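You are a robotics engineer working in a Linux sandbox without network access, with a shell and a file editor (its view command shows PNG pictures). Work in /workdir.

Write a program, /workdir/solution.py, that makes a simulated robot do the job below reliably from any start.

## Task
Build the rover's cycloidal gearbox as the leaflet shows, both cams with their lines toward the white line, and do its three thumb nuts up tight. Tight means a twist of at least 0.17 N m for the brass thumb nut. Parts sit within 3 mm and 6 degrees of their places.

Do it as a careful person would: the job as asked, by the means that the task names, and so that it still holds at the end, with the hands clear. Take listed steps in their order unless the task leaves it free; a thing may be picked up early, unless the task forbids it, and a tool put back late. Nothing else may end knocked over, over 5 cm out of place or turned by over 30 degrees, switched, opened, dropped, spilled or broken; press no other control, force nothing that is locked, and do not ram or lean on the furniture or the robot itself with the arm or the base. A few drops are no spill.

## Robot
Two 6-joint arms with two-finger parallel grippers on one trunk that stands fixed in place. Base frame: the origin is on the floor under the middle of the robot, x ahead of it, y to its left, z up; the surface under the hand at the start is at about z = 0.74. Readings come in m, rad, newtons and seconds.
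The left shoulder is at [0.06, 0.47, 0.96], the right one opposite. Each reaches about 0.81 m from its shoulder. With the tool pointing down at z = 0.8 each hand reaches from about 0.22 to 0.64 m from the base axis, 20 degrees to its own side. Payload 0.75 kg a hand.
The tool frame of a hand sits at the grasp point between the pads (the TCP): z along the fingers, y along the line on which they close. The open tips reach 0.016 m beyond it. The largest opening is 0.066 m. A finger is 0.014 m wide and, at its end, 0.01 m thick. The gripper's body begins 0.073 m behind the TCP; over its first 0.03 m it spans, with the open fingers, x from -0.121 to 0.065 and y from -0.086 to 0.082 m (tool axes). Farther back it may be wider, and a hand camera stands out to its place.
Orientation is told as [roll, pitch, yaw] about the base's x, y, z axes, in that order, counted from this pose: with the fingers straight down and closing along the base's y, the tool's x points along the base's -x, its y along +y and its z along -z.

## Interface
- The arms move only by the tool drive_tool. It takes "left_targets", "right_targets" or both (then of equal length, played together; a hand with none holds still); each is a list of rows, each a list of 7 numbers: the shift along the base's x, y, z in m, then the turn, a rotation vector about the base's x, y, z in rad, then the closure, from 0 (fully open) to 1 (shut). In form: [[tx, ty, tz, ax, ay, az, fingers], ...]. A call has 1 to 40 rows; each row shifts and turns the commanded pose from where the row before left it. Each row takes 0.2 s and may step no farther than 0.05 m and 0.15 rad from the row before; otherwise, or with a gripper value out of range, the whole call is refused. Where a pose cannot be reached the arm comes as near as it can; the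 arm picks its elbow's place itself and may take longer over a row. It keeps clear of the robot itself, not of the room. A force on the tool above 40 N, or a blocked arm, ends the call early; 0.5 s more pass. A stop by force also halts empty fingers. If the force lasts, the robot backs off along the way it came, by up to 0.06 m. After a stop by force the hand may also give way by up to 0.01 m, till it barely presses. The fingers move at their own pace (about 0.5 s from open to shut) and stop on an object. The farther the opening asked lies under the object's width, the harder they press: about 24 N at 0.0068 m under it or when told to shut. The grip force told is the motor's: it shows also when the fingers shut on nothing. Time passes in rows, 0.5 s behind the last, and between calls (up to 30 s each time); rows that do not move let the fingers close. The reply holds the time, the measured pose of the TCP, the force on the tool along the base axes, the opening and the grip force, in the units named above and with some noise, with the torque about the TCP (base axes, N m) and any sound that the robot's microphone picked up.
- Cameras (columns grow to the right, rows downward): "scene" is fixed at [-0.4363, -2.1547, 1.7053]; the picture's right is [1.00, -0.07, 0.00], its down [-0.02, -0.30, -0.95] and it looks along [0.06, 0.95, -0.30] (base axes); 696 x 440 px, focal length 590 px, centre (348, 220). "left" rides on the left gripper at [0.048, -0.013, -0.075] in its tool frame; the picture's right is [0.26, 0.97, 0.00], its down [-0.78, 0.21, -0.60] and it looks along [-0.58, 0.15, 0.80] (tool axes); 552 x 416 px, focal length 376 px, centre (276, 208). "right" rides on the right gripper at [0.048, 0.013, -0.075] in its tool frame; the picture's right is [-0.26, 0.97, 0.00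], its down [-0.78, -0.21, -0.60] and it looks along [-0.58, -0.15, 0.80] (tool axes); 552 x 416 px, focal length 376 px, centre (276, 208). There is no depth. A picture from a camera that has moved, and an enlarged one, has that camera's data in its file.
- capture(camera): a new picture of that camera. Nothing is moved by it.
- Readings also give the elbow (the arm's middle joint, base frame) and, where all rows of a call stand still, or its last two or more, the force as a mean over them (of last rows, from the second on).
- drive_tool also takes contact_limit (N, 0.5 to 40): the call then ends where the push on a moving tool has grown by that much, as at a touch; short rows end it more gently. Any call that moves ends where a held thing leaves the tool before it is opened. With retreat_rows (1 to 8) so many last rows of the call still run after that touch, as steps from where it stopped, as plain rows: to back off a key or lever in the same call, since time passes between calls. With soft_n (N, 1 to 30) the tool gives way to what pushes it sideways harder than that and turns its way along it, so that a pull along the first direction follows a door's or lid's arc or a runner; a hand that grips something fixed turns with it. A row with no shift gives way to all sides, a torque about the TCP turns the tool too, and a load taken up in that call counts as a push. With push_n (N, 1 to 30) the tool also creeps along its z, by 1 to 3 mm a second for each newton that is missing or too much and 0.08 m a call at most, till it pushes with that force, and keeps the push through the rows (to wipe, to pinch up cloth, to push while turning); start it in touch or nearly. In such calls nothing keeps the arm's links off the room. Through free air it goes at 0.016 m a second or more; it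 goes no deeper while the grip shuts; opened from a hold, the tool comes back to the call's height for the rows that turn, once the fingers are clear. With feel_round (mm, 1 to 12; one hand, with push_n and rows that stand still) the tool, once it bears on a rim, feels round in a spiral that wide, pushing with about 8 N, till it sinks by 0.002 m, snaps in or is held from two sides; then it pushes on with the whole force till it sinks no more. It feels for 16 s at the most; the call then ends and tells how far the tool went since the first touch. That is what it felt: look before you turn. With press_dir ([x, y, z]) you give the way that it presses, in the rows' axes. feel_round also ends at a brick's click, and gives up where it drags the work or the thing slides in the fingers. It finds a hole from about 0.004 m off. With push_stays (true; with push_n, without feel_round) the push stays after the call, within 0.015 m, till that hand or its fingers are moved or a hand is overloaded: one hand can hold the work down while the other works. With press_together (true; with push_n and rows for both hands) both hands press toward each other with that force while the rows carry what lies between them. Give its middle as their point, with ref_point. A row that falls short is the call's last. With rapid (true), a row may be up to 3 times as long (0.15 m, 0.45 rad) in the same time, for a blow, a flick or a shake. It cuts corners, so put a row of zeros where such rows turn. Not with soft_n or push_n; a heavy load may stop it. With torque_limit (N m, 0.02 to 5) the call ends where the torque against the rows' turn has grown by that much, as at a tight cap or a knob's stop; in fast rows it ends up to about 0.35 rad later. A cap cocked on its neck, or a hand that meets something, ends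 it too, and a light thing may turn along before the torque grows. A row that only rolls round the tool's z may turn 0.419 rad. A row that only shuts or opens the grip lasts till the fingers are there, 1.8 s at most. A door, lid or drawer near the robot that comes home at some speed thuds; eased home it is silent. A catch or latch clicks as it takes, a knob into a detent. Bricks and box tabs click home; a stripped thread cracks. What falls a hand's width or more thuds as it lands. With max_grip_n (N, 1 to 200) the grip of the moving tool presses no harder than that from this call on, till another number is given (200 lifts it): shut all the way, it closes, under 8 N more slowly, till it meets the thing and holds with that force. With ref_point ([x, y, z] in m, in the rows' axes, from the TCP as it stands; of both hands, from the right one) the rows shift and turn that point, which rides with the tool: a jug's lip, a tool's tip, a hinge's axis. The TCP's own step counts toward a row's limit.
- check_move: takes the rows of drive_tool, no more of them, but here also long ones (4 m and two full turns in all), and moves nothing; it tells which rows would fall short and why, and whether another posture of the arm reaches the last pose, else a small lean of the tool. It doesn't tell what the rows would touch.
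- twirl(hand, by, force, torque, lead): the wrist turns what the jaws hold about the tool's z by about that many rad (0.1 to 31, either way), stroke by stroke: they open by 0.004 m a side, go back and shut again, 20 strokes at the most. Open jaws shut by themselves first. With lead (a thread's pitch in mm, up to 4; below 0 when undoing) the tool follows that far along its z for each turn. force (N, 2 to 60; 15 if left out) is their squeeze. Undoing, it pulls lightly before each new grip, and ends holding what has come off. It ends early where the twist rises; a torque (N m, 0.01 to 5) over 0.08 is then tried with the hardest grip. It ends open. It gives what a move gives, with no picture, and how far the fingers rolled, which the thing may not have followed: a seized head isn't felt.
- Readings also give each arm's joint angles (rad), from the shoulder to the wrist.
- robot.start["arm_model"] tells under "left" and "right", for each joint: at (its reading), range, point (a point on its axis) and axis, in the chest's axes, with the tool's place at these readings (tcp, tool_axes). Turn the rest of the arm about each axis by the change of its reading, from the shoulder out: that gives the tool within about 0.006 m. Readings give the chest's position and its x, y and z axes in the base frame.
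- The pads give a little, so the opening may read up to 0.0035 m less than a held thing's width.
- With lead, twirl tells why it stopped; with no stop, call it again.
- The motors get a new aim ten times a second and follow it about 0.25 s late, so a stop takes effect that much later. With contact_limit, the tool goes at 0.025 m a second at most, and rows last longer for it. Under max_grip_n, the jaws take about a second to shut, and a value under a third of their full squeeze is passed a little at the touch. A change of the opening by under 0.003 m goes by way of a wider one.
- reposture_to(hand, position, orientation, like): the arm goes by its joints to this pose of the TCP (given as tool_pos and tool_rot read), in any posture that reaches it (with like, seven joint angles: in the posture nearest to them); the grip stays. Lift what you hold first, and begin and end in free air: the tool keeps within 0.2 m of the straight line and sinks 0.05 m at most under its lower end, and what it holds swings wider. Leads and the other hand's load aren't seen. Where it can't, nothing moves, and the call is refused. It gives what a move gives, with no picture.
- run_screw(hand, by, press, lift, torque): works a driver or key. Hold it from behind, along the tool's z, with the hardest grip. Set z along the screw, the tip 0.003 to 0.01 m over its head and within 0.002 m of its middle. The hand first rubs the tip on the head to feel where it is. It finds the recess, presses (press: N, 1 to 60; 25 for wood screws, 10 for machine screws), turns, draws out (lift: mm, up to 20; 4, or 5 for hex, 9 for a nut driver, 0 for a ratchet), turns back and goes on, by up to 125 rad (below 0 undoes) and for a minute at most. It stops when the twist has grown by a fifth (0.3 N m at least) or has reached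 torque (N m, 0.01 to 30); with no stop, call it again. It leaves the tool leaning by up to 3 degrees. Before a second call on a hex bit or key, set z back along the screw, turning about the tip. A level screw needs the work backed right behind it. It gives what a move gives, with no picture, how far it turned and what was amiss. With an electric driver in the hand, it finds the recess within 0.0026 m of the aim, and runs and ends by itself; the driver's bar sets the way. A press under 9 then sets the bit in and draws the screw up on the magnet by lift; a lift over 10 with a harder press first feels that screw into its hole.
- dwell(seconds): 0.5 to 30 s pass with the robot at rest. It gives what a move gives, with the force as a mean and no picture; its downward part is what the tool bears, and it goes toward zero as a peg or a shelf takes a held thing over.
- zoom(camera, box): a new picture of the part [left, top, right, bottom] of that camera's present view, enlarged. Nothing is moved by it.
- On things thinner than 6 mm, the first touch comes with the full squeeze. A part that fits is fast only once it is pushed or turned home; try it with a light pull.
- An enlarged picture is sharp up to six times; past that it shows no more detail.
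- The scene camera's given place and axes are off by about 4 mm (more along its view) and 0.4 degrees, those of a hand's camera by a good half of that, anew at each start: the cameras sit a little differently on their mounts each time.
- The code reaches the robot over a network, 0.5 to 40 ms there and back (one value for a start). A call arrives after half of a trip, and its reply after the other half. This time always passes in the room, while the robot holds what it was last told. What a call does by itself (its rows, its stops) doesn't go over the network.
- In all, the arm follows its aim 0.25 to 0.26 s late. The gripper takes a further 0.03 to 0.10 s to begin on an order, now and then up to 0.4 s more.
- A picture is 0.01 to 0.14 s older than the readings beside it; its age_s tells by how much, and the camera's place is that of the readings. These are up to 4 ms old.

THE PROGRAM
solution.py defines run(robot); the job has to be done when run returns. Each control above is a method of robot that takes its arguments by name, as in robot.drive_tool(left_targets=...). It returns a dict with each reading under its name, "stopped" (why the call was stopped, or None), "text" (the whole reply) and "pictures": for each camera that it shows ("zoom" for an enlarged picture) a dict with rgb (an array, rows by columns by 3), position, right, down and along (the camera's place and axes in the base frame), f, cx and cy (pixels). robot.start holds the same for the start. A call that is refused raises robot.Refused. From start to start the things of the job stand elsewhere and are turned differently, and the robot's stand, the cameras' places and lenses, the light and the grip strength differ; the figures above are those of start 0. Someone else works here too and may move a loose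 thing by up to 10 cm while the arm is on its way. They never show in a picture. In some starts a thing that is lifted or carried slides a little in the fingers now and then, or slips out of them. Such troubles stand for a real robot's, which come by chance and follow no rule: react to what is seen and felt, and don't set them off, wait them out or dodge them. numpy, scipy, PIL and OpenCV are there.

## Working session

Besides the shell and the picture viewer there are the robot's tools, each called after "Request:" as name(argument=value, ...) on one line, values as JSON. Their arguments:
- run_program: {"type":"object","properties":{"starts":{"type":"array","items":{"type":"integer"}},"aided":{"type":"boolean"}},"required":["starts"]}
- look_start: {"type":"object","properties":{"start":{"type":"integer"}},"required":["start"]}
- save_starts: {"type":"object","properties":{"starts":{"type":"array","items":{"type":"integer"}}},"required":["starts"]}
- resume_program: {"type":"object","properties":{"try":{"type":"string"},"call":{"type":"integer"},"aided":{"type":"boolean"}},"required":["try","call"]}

Start 0 reads:
time_s: 0.0
left_tool_pos: [0.351, 0.2279, 1.0763]
left_tool_rot: [0.014, 0.016, -0.002]
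left_force: [0.3, -0.4, 0.2]
left_wrist_torque: [0.01, -0.01, 0.0]
left_gripper_width: 0.0659
left_finger_force: 0.1
left_joint angles: [0.695, 0.082, 0.0, 1.417, 0.0, 1.665, 0.691]
left_elbow: [0.1273, 0.4188, 1.254]
right_tool_pos: [0.283, -0.0534, 1.0387]
right_tool_rot: [-0.021, 0.011, 0.005]
right_force: [0.4, -0.4, 0.0]
right_wrist_torque: [0.02, -0.01, 0.05]
right_gripper_width: 0.0659
right_finger_force: 0.0
right_joint angles: [1.079, 0.428, 0.0, 1.042, 0.0, 1.695, 1.073]
right_elbow: [0.1452, -0.3132, 1.2111]
chest position: [0.0, 0.0001, 0.96]
chest axes: [[1.0, 0.0004, 0.0], [-0.0004, 1.0, 0.0], [0.0, 0.0, 1.0]]
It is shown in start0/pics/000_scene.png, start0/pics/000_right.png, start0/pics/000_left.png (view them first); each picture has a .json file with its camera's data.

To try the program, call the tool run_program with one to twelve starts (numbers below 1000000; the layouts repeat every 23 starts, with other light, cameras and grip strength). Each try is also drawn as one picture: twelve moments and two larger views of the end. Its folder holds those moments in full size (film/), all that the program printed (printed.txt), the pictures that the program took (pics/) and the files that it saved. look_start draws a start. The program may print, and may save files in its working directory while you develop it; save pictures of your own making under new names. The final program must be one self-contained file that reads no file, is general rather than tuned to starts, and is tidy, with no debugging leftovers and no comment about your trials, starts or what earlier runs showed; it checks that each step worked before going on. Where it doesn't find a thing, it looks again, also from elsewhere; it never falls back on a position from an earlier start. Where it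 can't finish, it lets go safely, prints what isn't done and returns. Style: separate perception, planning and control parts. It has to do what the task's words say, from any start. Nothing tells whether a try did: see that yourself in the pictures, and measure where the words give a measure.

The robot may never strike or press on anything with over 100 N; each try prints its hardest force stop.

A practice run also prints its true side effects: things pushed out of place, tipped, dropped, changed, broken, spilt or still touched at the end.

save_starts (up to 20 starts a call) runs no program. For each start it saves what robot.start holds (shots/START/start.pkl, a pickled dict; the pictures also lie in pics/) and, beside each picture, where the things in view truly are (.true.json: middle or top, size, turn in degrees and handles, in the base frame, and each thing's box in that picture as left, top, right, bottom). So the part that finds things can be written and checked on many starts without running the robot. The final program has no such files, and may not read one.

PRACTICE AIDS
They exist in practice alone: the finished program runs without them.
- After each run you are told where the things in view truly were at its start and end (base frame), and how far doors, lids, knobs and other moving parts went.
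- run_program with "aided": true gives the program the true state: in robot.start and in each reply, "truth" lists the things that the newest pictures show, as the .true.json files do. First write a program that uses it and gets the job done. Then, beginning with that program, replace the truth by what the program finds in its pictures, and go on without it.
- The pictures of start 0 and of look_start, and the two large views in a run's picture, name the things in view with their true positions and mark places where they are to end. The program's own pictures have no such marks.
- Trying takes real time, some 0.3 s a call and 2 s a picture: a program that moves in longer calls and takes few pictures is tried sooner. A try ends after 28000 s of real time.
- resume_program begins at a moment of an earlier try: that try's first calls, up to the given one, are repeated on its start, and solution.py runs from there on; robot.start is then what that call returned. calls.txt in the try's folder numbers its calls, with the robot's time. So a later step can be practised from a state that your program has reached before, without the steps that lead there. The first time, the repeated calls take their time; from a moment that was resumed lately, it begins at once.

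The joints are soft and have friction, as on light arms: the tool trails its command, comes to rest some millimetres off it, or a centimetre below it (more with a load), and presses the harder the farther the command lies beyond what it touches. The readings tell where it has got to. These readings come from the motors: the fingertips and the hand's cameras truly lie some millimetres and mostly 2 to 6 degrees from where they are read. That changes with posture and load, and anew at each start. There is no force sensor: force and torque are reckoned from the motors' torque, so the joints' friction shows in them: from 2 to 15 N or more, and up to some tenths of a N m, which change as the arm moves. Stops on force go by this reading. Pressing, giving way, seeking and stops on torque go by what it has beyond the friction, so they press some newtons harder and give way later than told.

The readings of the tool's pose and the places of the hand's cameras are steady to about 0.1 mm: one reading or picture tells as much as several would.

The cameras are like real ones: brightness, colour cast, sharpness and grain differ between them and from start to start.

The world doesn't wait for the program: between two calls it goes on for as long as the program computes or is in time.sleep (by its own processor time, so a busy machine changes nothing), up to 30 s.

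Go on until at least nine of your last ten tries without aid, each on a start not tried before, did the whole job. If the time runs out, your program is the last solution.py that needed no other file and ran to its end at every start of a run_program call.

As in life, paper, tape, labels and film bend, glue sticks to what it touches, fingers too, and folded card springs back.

```bash
cd /workdir; ls -laR . | head -60; cat start0/pics/*.json; nproc; free -g; python3 -c "import sys, numpy, scipy, cv2, PIL; print(sys.version, numpy.__version__, scipy.__version__, cv2.__version__, PIL.__version__)"
```

```text
.:
total 16
drwxr-xr-x  4 agent agent 4096 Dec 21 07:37 .
drwxr-xr-x 22 root  root  4096 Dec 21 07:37 ..
drwxr-xr-x  2 agent agent 4096 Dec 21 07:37 pics
drwxr-xr-x  3 agent agent 4096 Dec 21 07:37 start0

./pics:
total 8
drwxr-xr-x 2 agent agent 4096 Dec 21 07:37 .
drwxr-xr-x 4 agent agent 4096 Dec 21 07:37 ..

./start0:
total 12
drwxr-xr-x 3 agent agent 4096 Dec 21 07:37 .
drwxr-xr-x 4 agent agent 4096 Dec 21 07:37 ..
drwxr-xr-x 2 agent agent 4096 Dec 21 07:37 pics

./start0/pics:
total 980
drwxr-xr-x 2 agent agent   4096 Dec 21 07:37 .
drwxr-xr-x 3 agent agent   4096 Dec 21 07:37 ..
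-rw-r--r-- 1 agent agent    196 Jan  1  1970 000_left.json
-rw-r--r-- 1 agent agent 274136 Jan  1  1970 000_left.png
-rw-r--r-- 1 agent agent    199 Jan  1  1970 000_right.json
-rw-r--r-- 1 agent agent 285276 Jan  1  1970 000_right.png
-rw-r--r-- 1 agent agent    200 Jan  1  1970 000_scene.json
-rw-r--r-- 1 agent agent 419149 Jan  1  1970 000_scene.png
{"position": [0.3039, 0.214, 1.1516], "right": [-0.2541, 0.967, 0.0176], "down": [0.7853, 0.1957, 0.5874], "along": [0.5646, 0.1631, -0.8091], "f": 375.9, "cx": 276.0, "cy": 208.0, "age_s": 0.024}{"position": [0.237, -0.0406, 1.1155], "right": [0.2508, 0.9678, -0.0215], "down": [0.7825, -0.1896, 0.593], "along": [0.5699, -0.1655, -0.8049], "f": 375.9, "cx": 276.0, "cy": 208.0, "age_s": 0.023}{"position": [-0.4363, -2.1547, 1.7053], "right": [0.9978, -0.0662, 0.0], "down": [-0.0197, -0.2972, -0.9546], "along": [0.0632, 0.9525, -0.2978], "f": 590.2, "cx": 348.0, "cy": 220.0, "age_s": 0.057}2
               total        used        free      shared  buff/cache   available
Mem:               3           0           3           0           0           3
Swap:              0           0           0
3.13.15 (main, Aug  5 2026, 12:25:43) [GCC 15.3.0] 2.3.5 1.16.1 4.12.0 12.3.0
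```

View /workdir/start0/pics/000_scene.png

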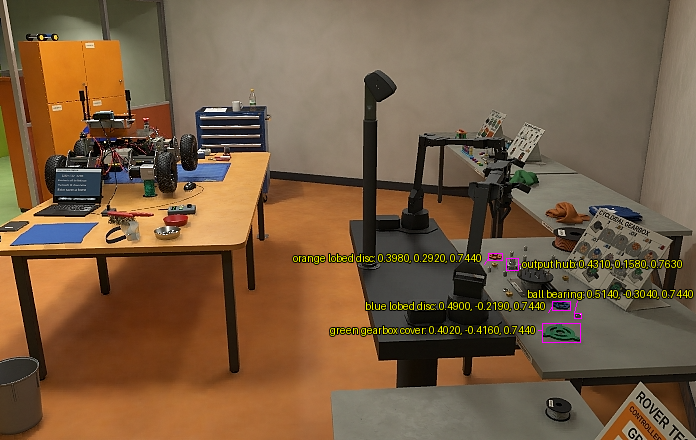

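View /workdir/start0/pics/000_right.png

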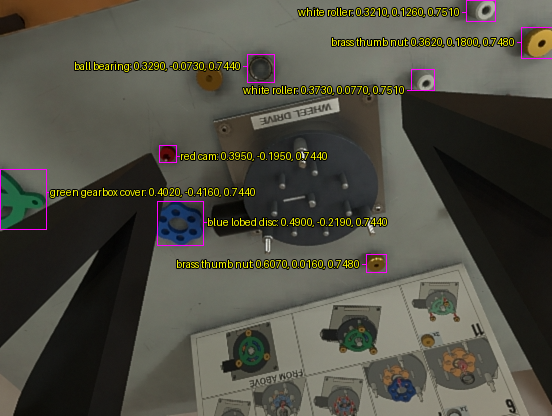

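View /workdir/start0/pics/000_left.png

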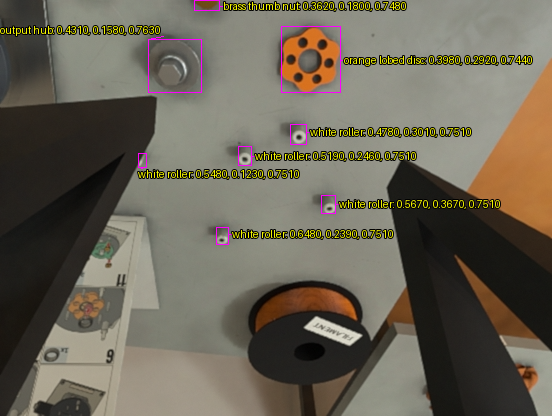

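Request:
save_starts(starts=[0,1,2,3,4,5,6,7,8,9,10,11])

```text
shots/0: start.pkl, pics/000_scene.true.json, pics/000_right.true.json, pics/000_left.true.json
shots/1: start.pkl, pics/000_scene.true.json, pics/000_right.true.json, pics/000_left.true.json
shots/2: start.pkl, pics/000_scene.true.json, pics/000_right.true.json, pics/000_left.true.json
shots/3: start.pkl, pics/000_scene.true.json, pics/000_right.true.json, pics/000_left.true.json
shots/4: start.pkl, pics/000_scene.true.json, pics/000_right.true.json, pics/000_left.true.json
shots/5: start.pkl, pics/000_scene.true.json, pics/000_right.true.json, pics/000_left.true.json
shots/6: start.pkl, pics/000_scene.true.json, pics/000_right.true.json, pics/000_left.true.json
shots/7: start.pkl, pics/000_scene.true.json, pics/000_right.true.json, pics/000_left.true.json
shots/8: start.pkl, pics/000_scene.true.json, pics/000_right.true.json, pics/000_left.true.json
shots/9: start.pkl, pics/000_scene.true.json, pics/000_right.true.json, pics/000_left.true.json
shots/10: start.pkl, pics/000_scene.true.json, pics/000_right.true.json, pics/000_left.true.json
shots/11: start.pkl, pics/000_scene.true.json, pics/000_right.true.json, pics/000_left.true.json
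```

Request:
look_start(start=1)

```text
time_s: 0.0
left_tool_pos: [0.3145, 0.163, 1.1025]
left_tool_rot: [0.016, 0.012, -0.002]
left_force: [-0.6, -0.1, 0.2]
left_wrist_torque: [-0.04, -0.04, -0.01]
left_gripper_width: 0.066
left_finger_force: 0.0
left_joint angles: [0.88, 0.166, 0.0, 1.216, 0.0, 1.78, 0.876]
left_elbow: [0.1287, 0.3886, 1.2445]
right_tool_pos: [0.2789, -0.073, 1.0548]
right_tool_rot: [-0.019, 0.013, 0.007]
right_force: [0.1, 1.0, 0.4]
right_wrist_torque: [0.0, -0.01, 0.01]
right_gripper_width: 0.0659
right_finger_force: 0.1
right_joint angles: [1.066, 0.354, 0.0, 1.105, 0.002, 1.707, 1.059]
right_elbow: [0.1368, -0.3297, 1.2228]
chest position: [0.0, -0.0002, 0.96]
chest axes: [[1.0, 0.0, 0.0], [0.0, 1.0, 0.0], [0.0, 0.0, 1.0]]
pictures: runs/002_start1/pics/000_scene.png, runs/002_start1/pics/000_right.png, runs/002_start1/pics/000_left.png
```

```bash
cd /workdir; ls -R shots/0; cat shots/0/pics/000_scene.true.json; echo; cat shots/0/pics/000_right.true.json; echo; cat shots/0/pics/000_left.true.json; python3 -c "
import pickle
d=pickle.load(open('shots/0/start.pkl','rb'))
for k,v in d.items():
    if k!='pictures': print(k,':',v)
for k,v in d['pictures'].items(): print(k,{a:(b if a!='rgb' else b.shape) for a,b in v.items()})
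"
```

```text
shots/0:
pics
start.pkl

shots/0/pics:
000_left.json
000_left.png
000_left.true.json
000_right.json
000_right.png
000_right.true.json
000_scene.json
000_scene.png
000_scene.true.json
{"time_s": 0.0, "things": [{"name": "ball bearing", "centre": [0.329, -0.073, 0.744], "size": [0.025, 0.025, 0.008], "yaw": 72.0, "tilt": 0, "foot_top_z": [0.74, 0.748]}, {"name": "orange lobed disc", "centre": [0.398, 0.292, 0.744], "size": [0.058, 0.064, 0.008], "yaw": 38.0, "tilt": 0, "foot_top_z": [0.74, 0.748], "box": [488, 253, 502, 260]}, {"name": "red cam", "centre": [0.395, -0.195, 0.744], "size": [0.017, 0.017, 0.008], "yaw": -34.0, "tilt": 0, "foot_top_z": [0.74, 0.748]}, {"name": "ball bearing", "centre": [0.514, -0.304, 0.744], "size": [0.025, 0.025, 0.008], "yaw": -61.0, "tilt": 0, "foot_top_z": [0.74, 0.748], "box": [574, 313, 581, 318]}, {"name": "blue lobed disc", "centre": [0.49, -0.219, 0.744], "size": [0.064, 0.058, 0.008], "yaw": 167.0, "tilt": 0, "foot_top_z": [0.74, 0.748], "box": [552, 301, 570, 310]}, {"name": "white roller", "centre": [0.478, 0.301, 0.751], "size": [0.016, 0.016, 0.022], "yaw": 126.0, "tilt": 0, "foot_top_z": [0.74, 0.762]}, {"name": "white roller", "centre": [0.567, 0.367, 0.751], "size": [0.016, 0.016, 0.022], "yaw": 75.0, "tilt": 0, "foot_top_z": [0.74, 0.762]}, {"name": "white roller", "centre": [0.519, 0.246, 0.751], "size": [0.016, 0.016, 0.022], "yaw": -129.0, "tilt": 0, "foot_top_z": [0.74, 0.762]}, {"name": "white roller", "centre": [0.321, 0.126, 0.751], "size": [0.016, 0.016, 0.022], "yaw": 136.0, "tilt": 0, "foot_top_z": [0.74, 0.762]}, {"name": "white roller", "centre": [0.548, 0.123, 0.751], "size": [0.016, 0.016, 0.022], "yaw": -97.0, "tilt": 0, "foot_top_z": [0.74, 0.762]}, {"name": "white roller", "centre": [0.648, 0.239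, 0.751], "size": [0.016, 0.016, 0.022], "yaw": 3.0, "tilt": 0, "foot_top_z": [0.74, 0.762]}, {"name": "white roller", "centre": [0.373, 0.077, 0.751], "size": [0.016, 0.016, 0.022], "yaw": -170.0, "tilt": 0, "foot_top_z": [0.74, 0.762]}, {"name": "output hub", "centre": [0.431, 0.158, 0.763], "size": [0.051, 0.051, 0.046], "yaw": -77.0, "tilt": 0, "foot_top_z": [0.74, 0.786], "box": [506, 258, 518, 270]}, {"name": "green gearbox cover", "centre": [0.402, -0.416, 0.744], "size": [0.12, 0.116, 0.008], "yaw": 160.0, "tilt": 0, "foot_top_z": [0.74, 0.748], "box": [542, 323, 580, 342]}, {"name": "brass thumb nut", "centre": [0.607, 0.016, 0.748], "size": [0.025, 0.025, 0.016], "yaw": -168.0, "tilt": 0, "foot_top_z": [0.74, 0.756]}, {"name": "brass thumb nut", "centre": [0.362, 0.18, 0.748], "size": [0.025, 0.025, 0.016], "yaw": 2.0, "tilt": 0, "foot_top_z": [0.74, 0.756]}]}
{"time_s": 0.0, "things": [{"name": "ball bearing", "centre": [0.329, -0.073, 0.744], "size": [0.025, 0.025, 0.008], "yaw": 72.0, "tilt": 0, "foot_top_z": [0.74, 0.748], "box": [247, 54, 274, 82]}, {"name": "orange lobed disc", "centre": [0.398, 0.292, 0.744], "size": [0.058, 0.064, 0.008], "yaw": 38.0, "tilt": 0, "foot_top_z": [0.74, 0.748]}, {"name": "red cam", "centre": [0.395, -0.195, 0.744], "size": [0.017, 0.017, 0.008], "yaw": -34.0, "tilt": 0, "foot_top_z": [0.74, 0.748], "box": [159, 145, 176, 162]}, {"name": "ball bearing", "centre": [0.514, -0.304, 0.744], "size": [0.025, 0.025, 0.008], "yaw": -61.0, "tilt": 0, "foot_top_z": [0.74, 0.748]}, {"name": "blue lobed disc", "centre": [0.49, -0.219, 0.744], "size": [0.064, 0.058, 0.008], "yaw": 167.0, "tilt": 0, "foot_top_z": [0.74, 0.748], "box": [157, 201, 203, 245]}, {"name": "white roller", "centre": [0.478, 0.301, 0.751], "size": [0.016, 0.016, 0.022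], "yaw": 126.0, "tilt": 0, "foot_top_z": [0.74, 0.762]}, {"name": "white roller", "centre": [0.567, 0.367, 0.751], "size": [0.016, 0.016, 0.022], "yaw": 75.0, "tilt": 0, "foot_top_z": [0.74, 0.762]}, {"name": "white roller", "centre": [0.519, 0.246, 0.751], "size": [0.016, 0.016, 0.022], "yaw": -129.0, "tilt": 0, "foot_top_z": [0.74, 0.762]}, {"name": "white roller", "centre": [0.321, 0.126, 0.751], "size": [0.016, 0.016, 0.022], "yaw": 136.0, "tilt": 0, "foot_top_z": [0.74, 0.762], "box": [466, 0, 495, 21]}, {"name": "white roller", "centre": [0.548, 0.123, 0.751], "size": [0.016, 0.016, 0.022], "yaw": -97.0, "tilt": 0, "foot_top_z": [0.74, 0.762]}, {"name": "white roller", "centre": [0.648, 0.239, 0.751], "size": [0.016, 0.016, 0.022], "yaw": 3.0, "tilt": 0, "foot_top_z": [0.74, 0.762]}, {"name": "white roller", "centre": [0.373, 0.077, 0.751], "size": [0.016, 0.016, 0.022], "yaw": -170.0, "tilt": 0, "foot_top_z": [0.74, 0.762], "box": [411, 69, 434, 90]}, {"name": "output hub", "centre": [0.431, 0.158, 0.763], "size": [0.051, 0.051, 0.046], "yaw": -77.0, "tilt": 0, "foot_top_z": [0.74, 0.786]}, {"name": "green gearbox cover", "centre": [0.402, -0.416, 0.744], "size": [0.12, 0.116, 0.008], "yaw": 160.0, "tilt": 0, "foot_top_z": [0.74, 0.748], "box": [0, 169, 46, 229]}, {"name": "brass thumb nut", "centre": [0.607, 0.016, 0.748], "size": [0.025, 0.025, 0.016], "yaw": -168.0, "tilt": 0, "foot_top_z": [0.74, 0.756], "box": [366, 254, 386, 272]}, {"name": "brass thumb nut", "centre": [0.362, 0.18, 0.748], "size": [0.025, 0.025, 0.016], "yaw": 2.0, "tilt": 0, "foot_top_z": [0.74, 0.756], "box": [521, 27, 552, 58]}]}
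{"time_s": 0.0, "things": [{"name": "ball bearing", "centre": [0.329, -0.073, 0.744], "size": [0.025, 0.025, 0.008], "yaw": 72.0, "tilt": 0, "foot_top_z": [0.74, 0.748]}, {"name": "orange lobed disc", "centre": [0.398, 0.292, 0.744], "size": [0.058, 0.064, 0.008], "yaw": 38.0, "tilt": 0, "foot_top_z": [0.74, 0.748], "box": [281, 26, 340, 92]}, {"name": "red cam", "centre": [0.395, -0.195, 0.744], "size": [0.017, 0.017, 0.008], "yaw": -34.0, "tilt": 0, "foot_top_z": [0.74, 0.748]}, {"name": "ball bearing", "centre": [0.514, -0.304, 0.744], "size": [0.025, 0.025, 0.008], "yaw": -61.0, "tilt": 0, "foot_top_z": [0.74, 0.748]}, {"name": "blue lobed disc", "centre": [0.49, -0.219, 0.744], "size": [0.064, 0.058, 0.008], "yaw": 167.0, "tilt": 0, "foot_top_z": [0.74, 0.748]}, {"name": "white roller", "centre": [0.478, 0.301, 0.751], "size": [0.016, 0.016, 0.022], "yaw": 126.0, "tilt": 0, "foot_top_z": [0.74, 0.762], "box": [290, 124, 306, 144]}, {"name": "white roller", "centre": [0.567, 0.367, 0.751], "size": [0.016, 0.016, 0.022], "yaw": 75.0, "tilt": 0, "foot_top_z": [0.74, 0.762], "box": [321, 195, 335, 213]}, {"name": "white roller", "centre": [0.519, 0.246, 0.751], "size": [0.016, 0.016, 0.022], "yaw": -129.0, "tilt": 0, "foot_top_z": [0.74, 0.762], "box": [238, 146, 251, 165]}, {"name": "white roller", "centre": [0.321, 0.126, 0.751], "size": [0.016, 0.016, 0.022], "yaw": 136.0, "tilt": 0, "foot_top_z": [0.74, 0.762]}, {"name": "white roller", "centre": [0.548, 0.123, 0.751], "size": [0.016, 0.016, 0.022], "yaw": -97.0, "tilt": 0, "foot_top_z": [0.74, 0.762], "box": [138, 153, 146, 167]}, {"name": "white roller", "centre": [0.648, 0.239, 0.751], "size": [0.016, 0.016, 0.022], "yaw": 3.0, "tilt": 0, "foot_top_z": [0.74, 0.762], "box": [216, 227, 228, 244]}, {"name": "white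 roller", "centre": [0.373, 0.077, 0.751], "size": [0.016, 0.016, 0.022], "yaw": -170.0, "tilt": 0, "foot_top_z": [0.74, 0.762]}, {"name": "output hub", "centre": [0.431, 0.158, 0.763], "size": [0.051, 0.051, 0.046], "yaw": -77.0, "tilt": 0, "foot_top_z": [0.74, 0.786], "box": [148, 39, 201, 92]}, {"name": "green gearbox cover", "centre": [0.402, -0.416, 0.744], "size": [0.12, 0.116, 0.008], "yaw": 160.0, "tilt": 0, "foot_top_z": [0.74, 0.748]}, {"name": "brass thumb nut", "centre": [0.607, 0.016, 0.748], "size": [0.025, 0.025, 0.016], "yaw": -168.0, "tilt": 0, "foot_top_z": [0.74, 0.756]}, {"name": "brass thumb nut", "centre": [0.362, 0.18, 0.748], "size": [0.025, 0.025, 0.016], "yaw": 2.0, "tilt": 0, "foot_top_z": [0.74, 0.756], "box": [194, 0, 219, 10]}]}stopped : None
text : time_s: 0.0
left_tool_pos: [0.351, 0.2279, 1.0763]
left_tool_rot: [0.014, 0.016, -0.002]
left_force: [0.3, -0.4, 0.2]
left_wrist_torque: [0.01, -0.01, 0.0]
left_gripper_width: 0.0659
left_finger_force: 0.1
left_joint angles: [0.695, 0.082, 0.0, 1.417, 0.0, 1.665, 0.691]
left_elbow: [0.1273, 0.4188, 1.254]
right_tool_pos: [0.283, -0.0534, 1.0387]
right_tool_rot: [-0.021, 0.011, 0.005]
right_force: [0.4, -0.4, 0.0]
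right_wrist_torque: [0.02, -0.01, 0.05]
right_gripper_width: 0.0659
right_finger_force: 0.0
right_joint angles: [1.079, 0.428, 0.0, 1.042, 0.0, 1.695, 1.073]
right_elbow: [0.1452, -0.3132, 1.2111]
chest position: [0.0, 0.0001, 0.96]
chest axes: [[1.0, 0.0004, 0.0], [-0.0004, 1.0, 0.0], [0.0, 0.0, 1.0]]
time_s : 0.0
left_tool_pos : [0.351, 0.2279, 1.0763]
left_tool_rot : [0.014, 0.016, -0.002]
left_force : [0.3, -0.4, 0.2]
left_wrist_torque : [0.01, -0.01, 0.0]
left_gripper_width : 0.0659
left_finger_force : 0.1
left_joint angles : [0.695, 0.082, 0.0, 1.417, 0.0, 1.665, 0.691]
left_elbow : [0.1273, 0.4188, 1.254]
right_tool_pos : [0.283, -0.0534, 1.0387]
right_tool_rot : [-0.021, 0.011, 0.005]
right_force : [0.4, -0.4, 0.0]
right_wrist_torque : [0.02, -0.01, 0.05]
right_gripper_width : 0.0659
right_finger_force : 0.0
right_joint angles : [1.079, 0.428, 0.0, 1.042, 0.0, 1.695, 1.073]
right_elbow : [0.1452, -0.3132, 1.2111]
chest position : [0.0, 0.0001, 0.96]
chest axes : [[1.0, 0.0004, 0.0], [-0.0004, 1.0, 0.0], [0.0, 0.0, 1.0]]
arm_model : {'left': {'at': [0.69412, 0.08116, 0.0, 1.41686, 0.00035, 1.6647, 0.69098], 'range': [[-3.05433, 3.05433], [-1.81514, 1.22173], [0.0, 0.0], [0.03491, 3.10669], [-3.05433, 3.05433], [-1.8326, 2.19911], [-3.05433, 3.05433]], 'point': [[0.06, 0.47, -0.048], [0.06, 0.47, 0.0], [0.06, 0.47, 0.0], [0.1243, 0.4165, 0.2942], [0.2777, 0.2889, 0.3087], [0.3543, 0.2251, 0.316], [0.3526, 0.2265, 0.2113]], 'axis': [[0.0, 0.0, -1.0], [0.6397, 0.7687, 0.0], [0.0, 0.0, 0.0], [0.6397, 0.7687, 0.0], [-0.7666, 0.638, -0.0727], [0.6397, 0.7686, -0.0003], [0.0164, -0.0132, 0.9998]], 'slides': [False, False, False, False, False, False, False], 'tcp': [0.3511, 0.2277, 0.1163], 'tool_axes': [[-0.9999, 0.0022, 0.0156], [0.0024, 0.9999, 0.0132], [-0.0156, 0.0132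, -0.9998]]}, 'right': {'at': [1.07949, 0.42761, 0.0, 1.04283, -0.00035, 1.69419, 1.0739], 'range': [[-3.05433, 3.05433], [-1.81514, 1.22173], [0.0, 0.0], [0.03491, 3.10669], [-3.05433, 3.05433], [-1.8326, 2.19911], [-3.05433, 3.05433]], 'point': [[0.06, -0.47, -0.0481], [0.06, -0.47, 0.0], [0.06, -0.47, 0.0], [0.1443, -0.3125, 0.2483], [0.2382, -0.1371, 0.2683], [0.2851, -0.0493, 0.2783], [0.284, -0.0515, 0.1736]], 'axis': [[0.0, 0.0, 1.0], [-0.8817, 0.4719, 0.0], [0.0, 0.0, 0.0], [-0.8817, 0.4719, 0.0], [0.4695, 0.8772, 0.1002], [-0.8817, 0.4719, -0.0004], [-0.0105, -0.0205, -0.9997]], 'slides': [False, False, False, False, False, False, False], 'tcp': [0.2831, -0.0534, 0.0786], 'tool_axes': [[-0.9999, -0.0046, 0.0098], [-0.0048, 0.9998, -0.0204], [-0.0097, -0.0205, -0.9997]]}}
scene {'position': array([-0.4363, -2.1547,  1.7053]), 'right': array([ 0.9978, -0.0662,  0.    ]), 'down': array([-0.0197, -0.2972, -0.9546]), 'along': array([ 0.0632,  0.9525, -0.2978]), 'f': 590.2, 'cx': 348.0, 'cy': 220.0, 'age_s': 0.057, 'rgb': (440, 696, 3)}
right {'position': array([ 0.237 , -0.0406,  1.1155]), 'right': array([ 0.2508,  0.9678, -0.0215]), 'down': array([ 0.7825, -0.1896,  0.593 ]), 'along': array([ 0.5699, -0.1655, -0.8049]), 'f': 375.9, 'cx': 276.0, 'cy': 208.0, 'age_s': 0.023, 'rgb': (416, 552, 3)}
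left {'position': array([0.3039, 0.214 , 1.1516]), 'right': array([-0.2541,  0.967 ,  0.0176]), 'down': array([0.7853, 0.1957, 0.5874]), 'along': array([ 0.5646,  0.1631, -0.8091]), 'f': 375.9, 'cx': 276.0, 'cy': 208.0, 'age_s': 0.024, 'rgb': (416, 552, 3)}
```

View /workdir/runs/002_start1/pics/000_right.png

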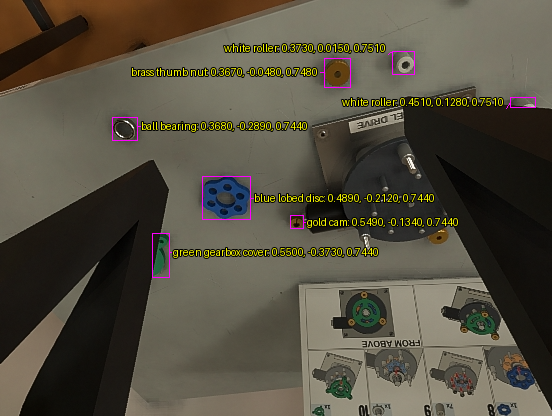

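View /workdir/runs/002_start1/pics/000_left.png

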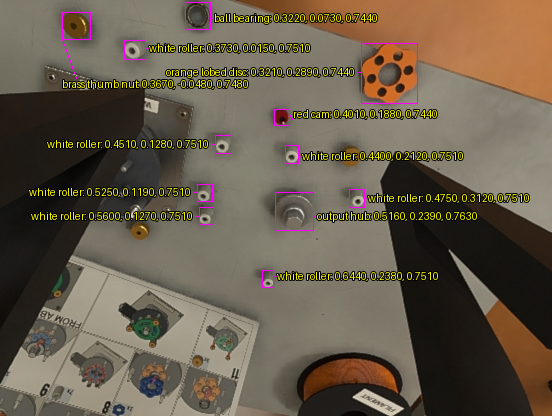

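```bash
cd /workdir; cat > solution.py <<'EOF'
import numpy as np, pickle
from PIL import Image
def save(r,name,key):
    p=r['pictures'][key]
    Image.fromarray(np.ascontiguousarray(p['rgb'][::-1,::-1])).save(name+'.png')
def run(robot):
    print([m for m in dir(robot) if not m.startswith('__')])
    print(robot.start.get('truth'))
    r=robot.zoom(camera='scene',box=[560,195,696,315])
    print(r['text'], r['pictures'].keys(), {k:(v if k!='rgb' else v.shape) for k,v in r['pictures']['zoom'].items()})
    r=robot.zoom(camera='right',box=[200,80,400,260])
    save(r,'housing','zoom')
    # raise the view toward the leaflet
    rows=[[0.02,0.005,-0.005,0,-0.08,0,0]]*5+[[0,0,0,0,0,0,0]]*3
    r=robot.drive_tool(right_targets=rows)
    print(r['text'], r.get('pictures',{}).keys())
    r=robot.capture(camera='right')
    print(r['text'])
    save(r,'leaf','right')
    for i,b in enumerate([[150,100,350,250],[300,100,500,250],[150,200,350,350],[300,200,500,350]]):
        r=robot.zoom(camera='right',box=b)
        save(r,'leaf%d'%i,'zoom')
EOF
```

```text
(no output)
```

Request:
run_program(starts=[0], aided=true)

```text
start 0: the program ran to its end; ended at 3 s after 8 calls; force stops 0; side effects: none; picture: runs/003_start0/film.png
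truly, at the start (base frame, m): ball bearing middle [0.329, -0.073, 0.744], turned 72.0 degrees; orange lobed disc middle [0.398, 0.292, 0.744], turned 38.0 degrees; red cam middle [0.395, -0.195, 0.744], turned -34.0 degrees; ball bearing middle [0.514, -0.304, 0.744], turned -61.0 degrees; blue lobed disc middle [0.49, -0.219, 0.744], turned 167.0 degrees; white roller middle [0.478, 0.301, 0.751], turned 126.0 degrees; white roller middle [0.567, 0.367, 0.751], turned 75.0 degrees; white roller middle [0.519, 0.246, 0.751], turned -129.0 degrees; white roller middle [0.321, 0.126, 0.751], turned 136.0 degrees; white roller middle [0.548, 0.123, 0.751], turned -97.0 degrees; white roller middle [0.648, 0.239, 0.751], turned 3.0 degrees; white roller middle [0.373, 0.077, 0.751], turned -170.0 degrees; output hub middle [0.431, 0.158, 0.763], turned -77.0 degrees; green gearbox cover middle [0.402, -0.416, 0.744], turned 160.0 degrees; brass thumb nut middle [0.607, 0.016, 0.748], turned -168.0 degrees; brass thumb nut middle [0.362, 0.18, 0.748], turned 2.0 degrees
truly, at the end (base frame, m): orange lobed disc middle [0.398, 0.292, 0.744], turned 38.0 degrees; ball bearing middle [0.514, -0.304, 0.744], turned -61.0 degrees; blue lobed disc middle [0.49, -0.219, 0.744], turned 167.0 degrees; white roller middle [0.478, 0.301, 0.751], turned 126.0 degrees; white roller middle [0.567, 0.367, 0.751], turned 75.0 degrees; white roller middle [0.519, 0.246, 0.751], turned -129.0 degrees; white roller middle [0.548, 0.123, 0.751], turned -97.0 degrees; white roller middle [0.648, 0.239, 0.751], turned 3.0 degrees; output hub middle [0.431, 0.158, 0.763], turned -77.0 degrees; green gearbox cover middle [0.402, -0.416, 0.744], turned 160.0 degrees; brass thumb nut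 middle [0.607, 0.016, 0.748], turned -168.0 degrees; brass thumb nut middle [0.362, 0.18, 0.748], turned 2.0 degrees; brass thumb nut middle [0.325, -0.122, 0.748], turned -126.0 degrees; gearbox leaflet middle [0.768, -0.059, 0.873], turned -81.0 degrees
roller', 'centre': [0.519, 0.246, 0.751], 'size': [0.016, 0.016, 0.022], 'yaw': -129.0, 'tilt': 0, 'foot_top_z': [0.74, 0.762]}, {'name': 'white roller', 'centre': [0.321, 0.126, 0.751], 'size': [0.016, 0.016, 0.022], 'yaw': 136.0, 'tilt': 0, 'foot_top_z': [0.74, 0.762]}, {'name': 'white roller', 'centre': [0.548, 0.123, 0.751], 'size': [0.016, 0.016, 0.022], 'yaw': -97.0, 'tilt': 0, 'foot_top_z': [0.74, 0.762]}, {'name': 'white roller', 'centre': [0.648, 0.239, 0.751], 'size': [0.016, 0.016, 0.022], 'yaw': 3.0, 'tilt': 0, 'foot_top_z': [0.74, 0.762]}, {'name': 'white roller', 'centre': [0.373, 0.077, 0.751], 'size': [0.016, 0.016, 0.022], 'yaw': -170.0, 'tilt': 0, 'foot_top_z': [0.74, 0.762]}, {'name': 'output hub', 'centre': [0.431, 0.158, 0.763], 'size': [0.051, 0.051, 0.046], 'yaw': -77.0, 'tilt': 0, 'foot_top_z': [0.74, 0.786]}, {'name': 'green gearbox cover', 'centre': [0.402, -0.416, 0.744], 'size': [0.12, 0.116, 0.008], 'yaw': 160.0, 'tilt': 0, 'foot_top_z': [0.74, 0.748]}, {'name': 'brass thumb nut', 'centre': [0.607, 0.016, 0.748], 'size': [0.025, 0.025, 0.016], 'yaw': -168.0, 'tilt': 0, 'foot_top_z': [0.74, 0.756]}, {'name': 'brass thumb nut', 'centre': [0.362, 0.18, 0.748], 'size': [0.025, 0.025, 0.016], 'yaw': 2.0, 'tilt': 0, 'foot_top_z': [0.74, 0.756]}]
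3.67 times; it has an f, cx and cy of its own dict_keys(['zoom']) {'position': array([-0.4363, -2.1547,  1.7053]), 'right': array([ 0.9978, -0.0662,  0.    ]), 'down': array([-0.0197, -0.2972, -0.9546]), 'along': array([ 0.0632,  0.9525, -0.2978]), 'f': 2164.2, 'cx': -580.0, 'cy': 91.7, 'age_s': 0.06, 'rgb': (440, 696, 3)}
time_s: 2.5
left_tool_pos: [0.3513, 0.228, 1.0762]
left_tool_rot: [0.014, 0.014, -0.002]
left_force: [1.6, -1.3, 0.4]
left_mean force: [1.06, -0.42, 0.75]
left_wrist_torque: [-0.01, -0.01, -0.03]
left_gripper_width: 0.0659
left_finger_force: 0.1
left_joint angles: [0.695, 0.082, 0.0, 1.417, -0.002, 1.665, 0.691]
left_elbow: [0.1232, 0.4156, 1.2548]
right_tool_pos: [0.379, -0.0298, 1.0129]
right_tool_rot: [-0.03, -0.382, 0.024]
right_force: [-7.6, -10.7, -3.8]
right_mean force: [-6.87, -12.4, -4.1]
right_wrist_torque: [-0.03, 0.16, 0.07]
right_gripper_width: 0.0659
right_finger_force: 0.1
right_joint angles: [1.068, 0.55, 0.0, 0.974, -0.346, 1.452, 1.061]
right_elbow: [0.1579, -0.2857, 1.1861]
right joints allow a turn about the tool's z of: [1.92, -4.014]
chest position: [0.0, 0.0001, 0.96]
chest axes: [[1.0, 0.0, 0.0], [0.0, 1.0, 0.0], [0.0, 0.0, 1.0]] dict_keys([])
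taken
```

```bash
cd /workdir; ls -R runs/003_start0; cat runs/003_start0/calls.txt; head -c 600 runs/003_start0/printed.txt
```

```text
runs/003_start0:
calls.txt
film
film.png
housing.png
leaf.png
leaf0.png
leaf1.png
leaf2.png
leaf3.png
pics
printed.txt
solution.py

runs/003_start0/film:
00_0s.png
01_0s.png
02_0s.png
03_0s.png
04_0s.png
05_0s.png
06_3s.png
07_3s.png
08_3s.png
09_3s.png
10_3s.png
11_3s.png

runs/003_start0/pics:
000_left.json
000_left.png
000_right.json
000_right.png
000_scene.json
000_scene.png
001_zoom.json
001_zoom.png
002_zoom.json
002_zoom.png
004_right.json
004_right.png
005_zoom.json
005_zoom.png
006_zoom.json
006_zoom.png
007_zoom.json
007_zoom.png
008_zoom.json
008_zoom.png
1 0.1 s zoom
2 0.1 s zoom
3 2.5 s drive_tool
4 2.5 s capture
5 2.7 s zoom
6 2.9 s zoom
7 3.1 s zoom
8 3.3 s zoom
['Refused', '_answer', '_n', 'start']
[{'name': 'ball bearing', 'centre': [0.329, -0.073, 0.744], 'size': [0.025, 0.025, 0.008], 'yaw': 72.0, 'tilt': 0, 'foot_top_z': [0.74, 0.748]}, {'name': 'orange lobed disc', 'centre': [0.398, 0.292, 0.744], 'size': [0.058, 0.064, 0.008], 'yaw': 38.0, 'tilt': 0, 'foot_top_z': [0.74, 0.748]}, {'name': 'red cam', 'centre': [0.395, -0.195, 0.744], 'size': [0.017, 0.017, 0.008], 'yaw': -34.0, 'tilt': 0, 'foot_top_z': [0.74, 0.748]}, {'name': 'ball bearing', 'centre': [0.514, -0.304, 0.744], 'size': [0.025, 0.025, 0.008], 'yaw': -61.0, 'tilt': 0, 'foot_top_z': 
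```

View /workdir/runs/003_start0/film.png

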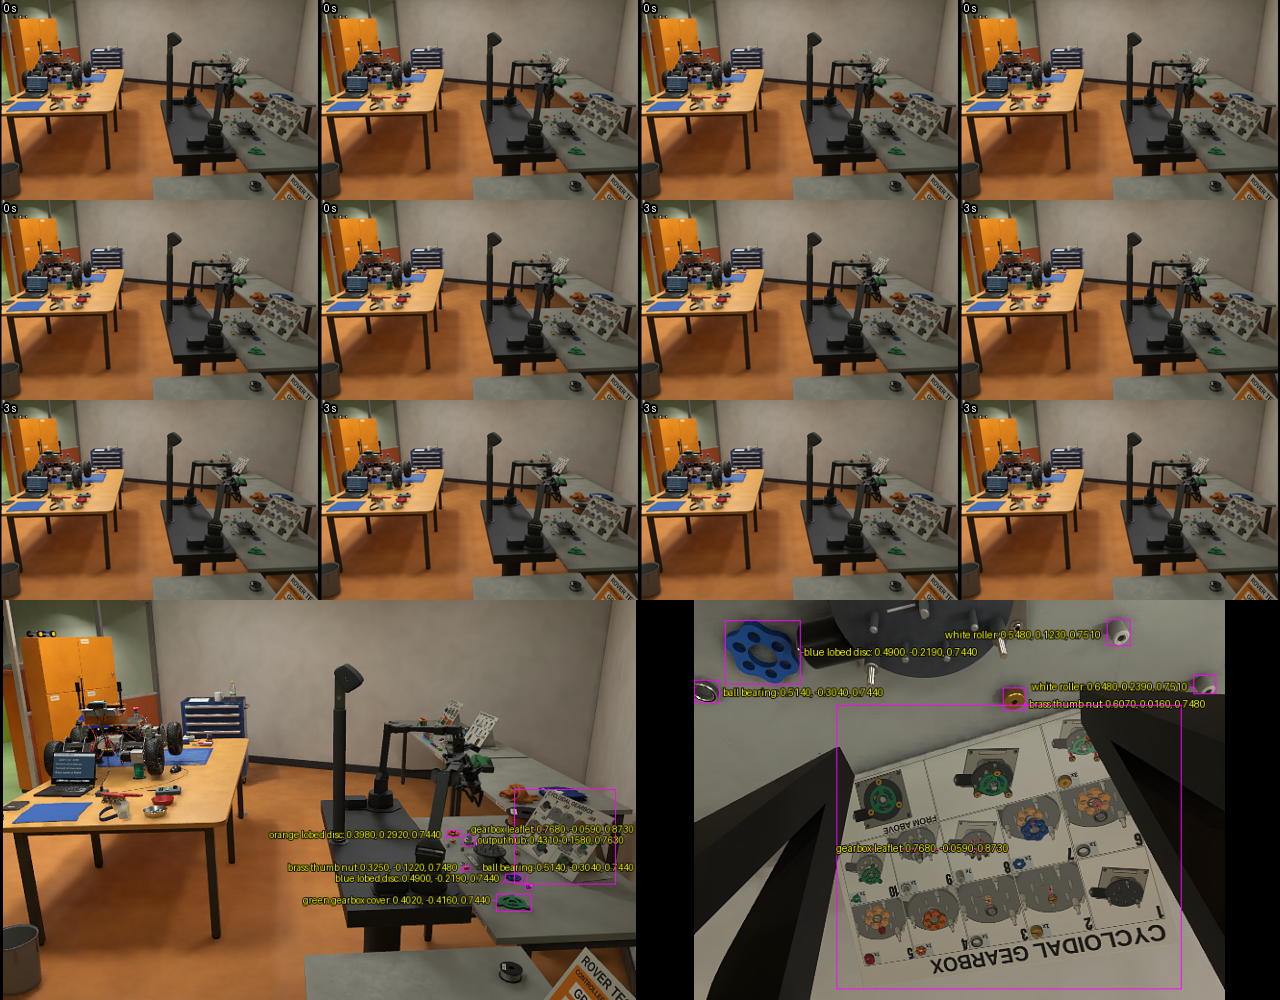

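View /workdir/runs/003_start0/leaf3.png

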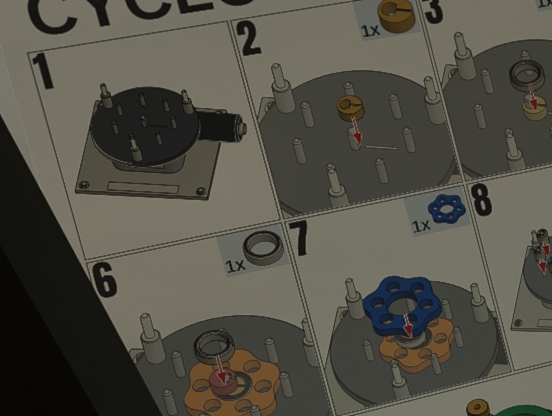

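View /workdir/runs/003_start0/leaf2.png

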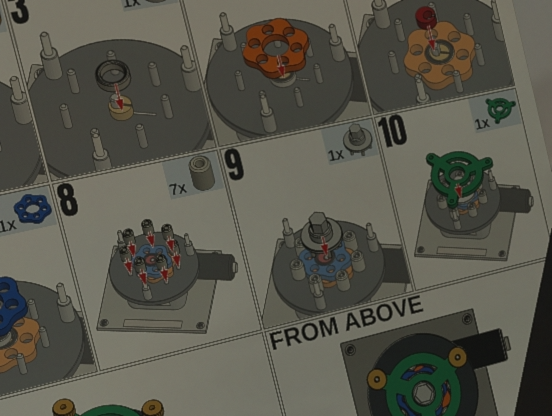

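View /workdir/runs/003_start0/housing.png

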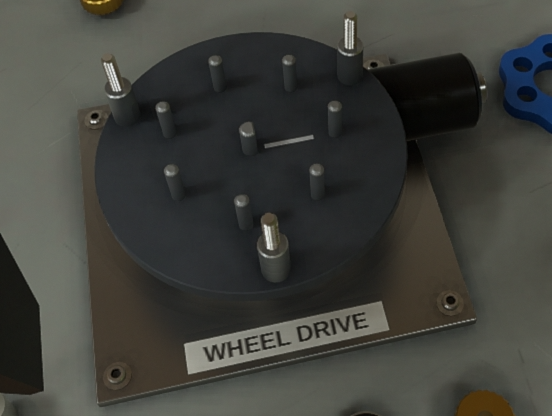

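```bash
mkdir -p /workdir/dev; cd /workdir; cat > dev/base.py <<'EOF'
import numpy as np, pickle, time
from PIL import Image
from scipy.spatial.transform import Rotation as Rot
R0=np.diag([-1.,1,-1])
def rpy2R(r): return Rot.from_euler('xyz',r).as_matrix()@R0
def pose(r,h): return np.array(r[h+'_tool_pos']), rpy2R(r[h+'_tool_rot'])
def save(r,name,key,flip=True):
    p=r['pictures'][key]
    Image.fromarray(np.ascontiguousarray(p['rgb'][::-1,::-1] if flip else p['rgb'])).save(name+'.png')
def rows_for(dp,rv,g,sp=0.03,sr=0.12,still=2):
    n=int(max(1,np.ceil(np.linalg.norm(dp)/sp),np.ceil(np.linalg.norm(rv)/sr)))
    return [list(dp/n)+list(rv/n)+[g]]*n+[[0,0,0,0,0,0,g]]*still
class Arm:
    def __init__(s,robot,h):
        s.robot=robot;s.h=h;s.r=robot.start;s.g=0
    def pose(s): return pose(s.r,s.h)
    def drive(s,rows,**k):
        s.r=s.robot.drive_tool(**{s.h+'_targets':[[float(x) for x in r] for r in rows]},**k); return s.r
    def goto(s,p,R,**k):
        p0,R0_=s.pose()
        rv=Rot.from_matrix(R@R0_.T).as_rotvec()
        s.drive(rows_for(np.array(p)-p0,rv,s.g),**k)
        p1,R1=s.pose()
        print('goto err mm',np.round((p1-p)*1000,1),'deg',np.round(np.degrees(Rot.from_matrix(R1@R.T).as_rotvec()),2),s.r['stopped'])
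def proj(p,X):
    d=np.array(X)-p['position']; z=d@p['along']
    return np.array([p['cx']+p['f']*(d@p['right'])/z,p['cy']+p['f']*(d@p['down'])/z])
EOF
cat dev/base.py > solution.py; cat >> solution.py <<'EOF'
def run(robot):
    a=Arm(robot,'right')
    R=Rot.from_euler('y',-0.45).as_matrix()@R0
    a.goto([0.5,-0.04,0.98],R)
    for i in range(3):
        r=a.drive([[0,0,0,0,0,0,0]]*2); print(r['right_tool_pos'],r['right_tool_rot'])
    for i in range(4):
        r=a.drive([[0.001,0,0,0,0,0,0]]); print(r['right_tool_pos'],r['right_tool_rot'],r['right_force'])
    for i in range(8):
        r=a.drive([[-0.001,0,0,0,0,0,0]]); print(r['right_tool_pos'],r['right_tool_rot'],r['right_force'])
    for k,y in enumerate([0.06,-0.12]):
        a.goto([0.54,y,0.97],R)
        r=robot.capture(camera='right')
        save(r,'leaf_%d'%k,'right')
        for i,(x,y) in enumerate([(190,130),(350,130),(190,240),(350,240),(190,340),(350,340)]):
            r=robot.zoom(camera='right',box=[x-92,y-69,x+92,y+69])
            save(r,'leaf_%d_%d'%(k,i),'zoom')
EOF
```

```text
(no output)
```

Request:
run_program(starts=[0])

```text
start 0: the program ran to its end; ended at 19 s after 32 calls; force stops 0; side effects: none; picture: runs/004_start0/film.png
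truly, at the start (base frame, m): ball bearing middle [0.329, -0.073, 0.744], turned 72.0 degrees; orange lobed disc middle [0.398, 0.292, 0.744], turned 38.0 degrees; red cam middle [0.395, -0.195, 0.744], turned -34.0 degrees; ball bearing middle [0.514, -0.304, 0.744], turned -61.0 degrees; blue lobed disc middle [0.49, -0.219, 0.744], turned 167.0 degrees; white roller middle [0.478, 0.301, 0.751], turned 126.0 degrees; white roller middle [0.567, 0.367, 0.751], turned 75.0 degrees; white roller middle [0.519, 0.246, 0.751], turned -129.0 degrees; white roller middle [0.321, 0.126, 0.751], turned 136.0 degrees; white roller middle [0.548, 0.123, 0.751], turned -97.0 degrees; white roller middle [0.648, 0.239, 0.751], turned 3.0 degrees; white roller middle [0.373, 0.077, 0.751], turned -170.0 degrees; output hub middle [0.431, 0.158, 0.763], turned -77.0 degrees; green gearbox cover middle [0.402, -0.416, 0.744], turned 160.0 degrees; brass thumb nut middle [0.607, 0.016, 0.748], turned -168.0 degrees; brass thumb nut middle [0.362, 0.18, 0.748], turned 2.0 degrees
truly, at the end (base frame, m): orange lobed disc middle [0.398, 0.292, 0.744], turned 38.0 degrees; ball bearing middle [0.514, -0.304, 0.744], turned -61.0 degrees; blue lobed disc middle [0.49, -0.219, 0.744], turned 167.0 degrees; white roller middle [0.478, 0.301, 0.751], turned 126.0 degrees; white roller middle [0.567, 0.367, 0.751], turned 75.0 degrees; white roller middle [0.519, 0.246, 0.751], turned -129.0 degrees; white roller middle [0.548, 0.123, 0.751], turned -97.0 degrees; white roller middle [0.648, 0.239, 0.751], turned 3.0 degrees; output hub middle [0.431, 0.158, 0.763], turned -77.0 degrees; green gearbox cover middle [0.402, -0.416, 0.744], turned 160.0 degrees; brass thumb nut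 middle [0.362, 0.18, 0.748], turned 2.0 degrees; brass thumb nut middle [0.325, -0.122, 0.748], turned -126.0 degrees; gearbox leaflet middle [0.768, -0.059, 0.873], turned -81.0 degrees
goto err mm [-2.8 -1.  -2.6] deg [-0.11  0.69  0.24] None
[0.4973, -0.0409, 0.9775] [0.0, -0.44, 0.005]
[0.4973, -0.0409, 0.9776] [0.0, -0.44, 0.005]
[0.4974, -0.0408, 0.9776] [0.0, -0.44, 0.005]
[0.4975, -0.0408, 0.9777] [0.0, -0.44, 0.005] [-10.2, -11.5, -2.4]
[0.4982, -0.0397, 0.9773] [0.0, -0.441, 0.007] [-12.5, -14.9, -5.1]
[0.499, -0.0391, 0.9778] [0.0, -0.441, 0.007] [-12.7, -15.2, -4.8]
[0.4991, -0.0389, 0.977] [0.0, -0.441, 0.007] [-12.5, -15.2, -4.8]
[0.4992, -0.0389, 0.9771] [0.0, -0.441, 0.007] [-13.5, -14.0, -3.2]
[0.4994, -0.0386, 0.9772] [0.002, -0.443, 0.007] [0.7, 1.8, 1.0]
[0.4995, -0.0386, 0.9771] [0.002, -0.443, 0.007] [2.1, 3.2, 2.3]
[0.4988, -0.0392, 0.9723] [-0.005, -0.438, 0.012] [9.3, 11.5, 4.4]
[0.4988, -0.0393, 0.9721] [-0.005, -0.438, 0.012] [9.3, 10.7, 3.0]
[0.4987, -0.0401, 0.9695] [-0.009, -0.436, 0.012] [9.4, 11.5, 2.9]
[0.4982, -0.0404, 0.9681] [-0.011, -0.435, 0.01] [11.8, 14.6, 3.4]
[0.4975, -0.0417, 0.9657] [-0.016, -0.431, 0.012] [14.6, 16.3, 2.8]
goto err mm [-34.8 -82.2   5.3] deg [0.26 0.06 0.24] None
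goto err mm [ -4.4  -0.1 -11.1] deg [-0.83  1.14  0.13] None
```

```bash
cd /workdir/runs/004_start0; python3 -c "
from PIL import Image
ims=[Image.open(f'leaf_{k}.png') for k in (0,1)]
o=Image.new('RGB',(1104,416))
for i,im in enumerate(ims): o.paste(im,(552*i,0))
o.save('/workdir/pics/a.png')
for k in (0,1):
    o=Image.new('RGB',(1104,416*3))
    for i in range(6):
        j=5-i
        o.paste(Image.open(f'leaf_{k}_{j}.png').point(lambda v:min(255,int(v*1.7))),(552*(i%2),416*(i//2)))
    o.save(f'/workdir/pics/b{k}.png')
"
```

```text
(no output)
```

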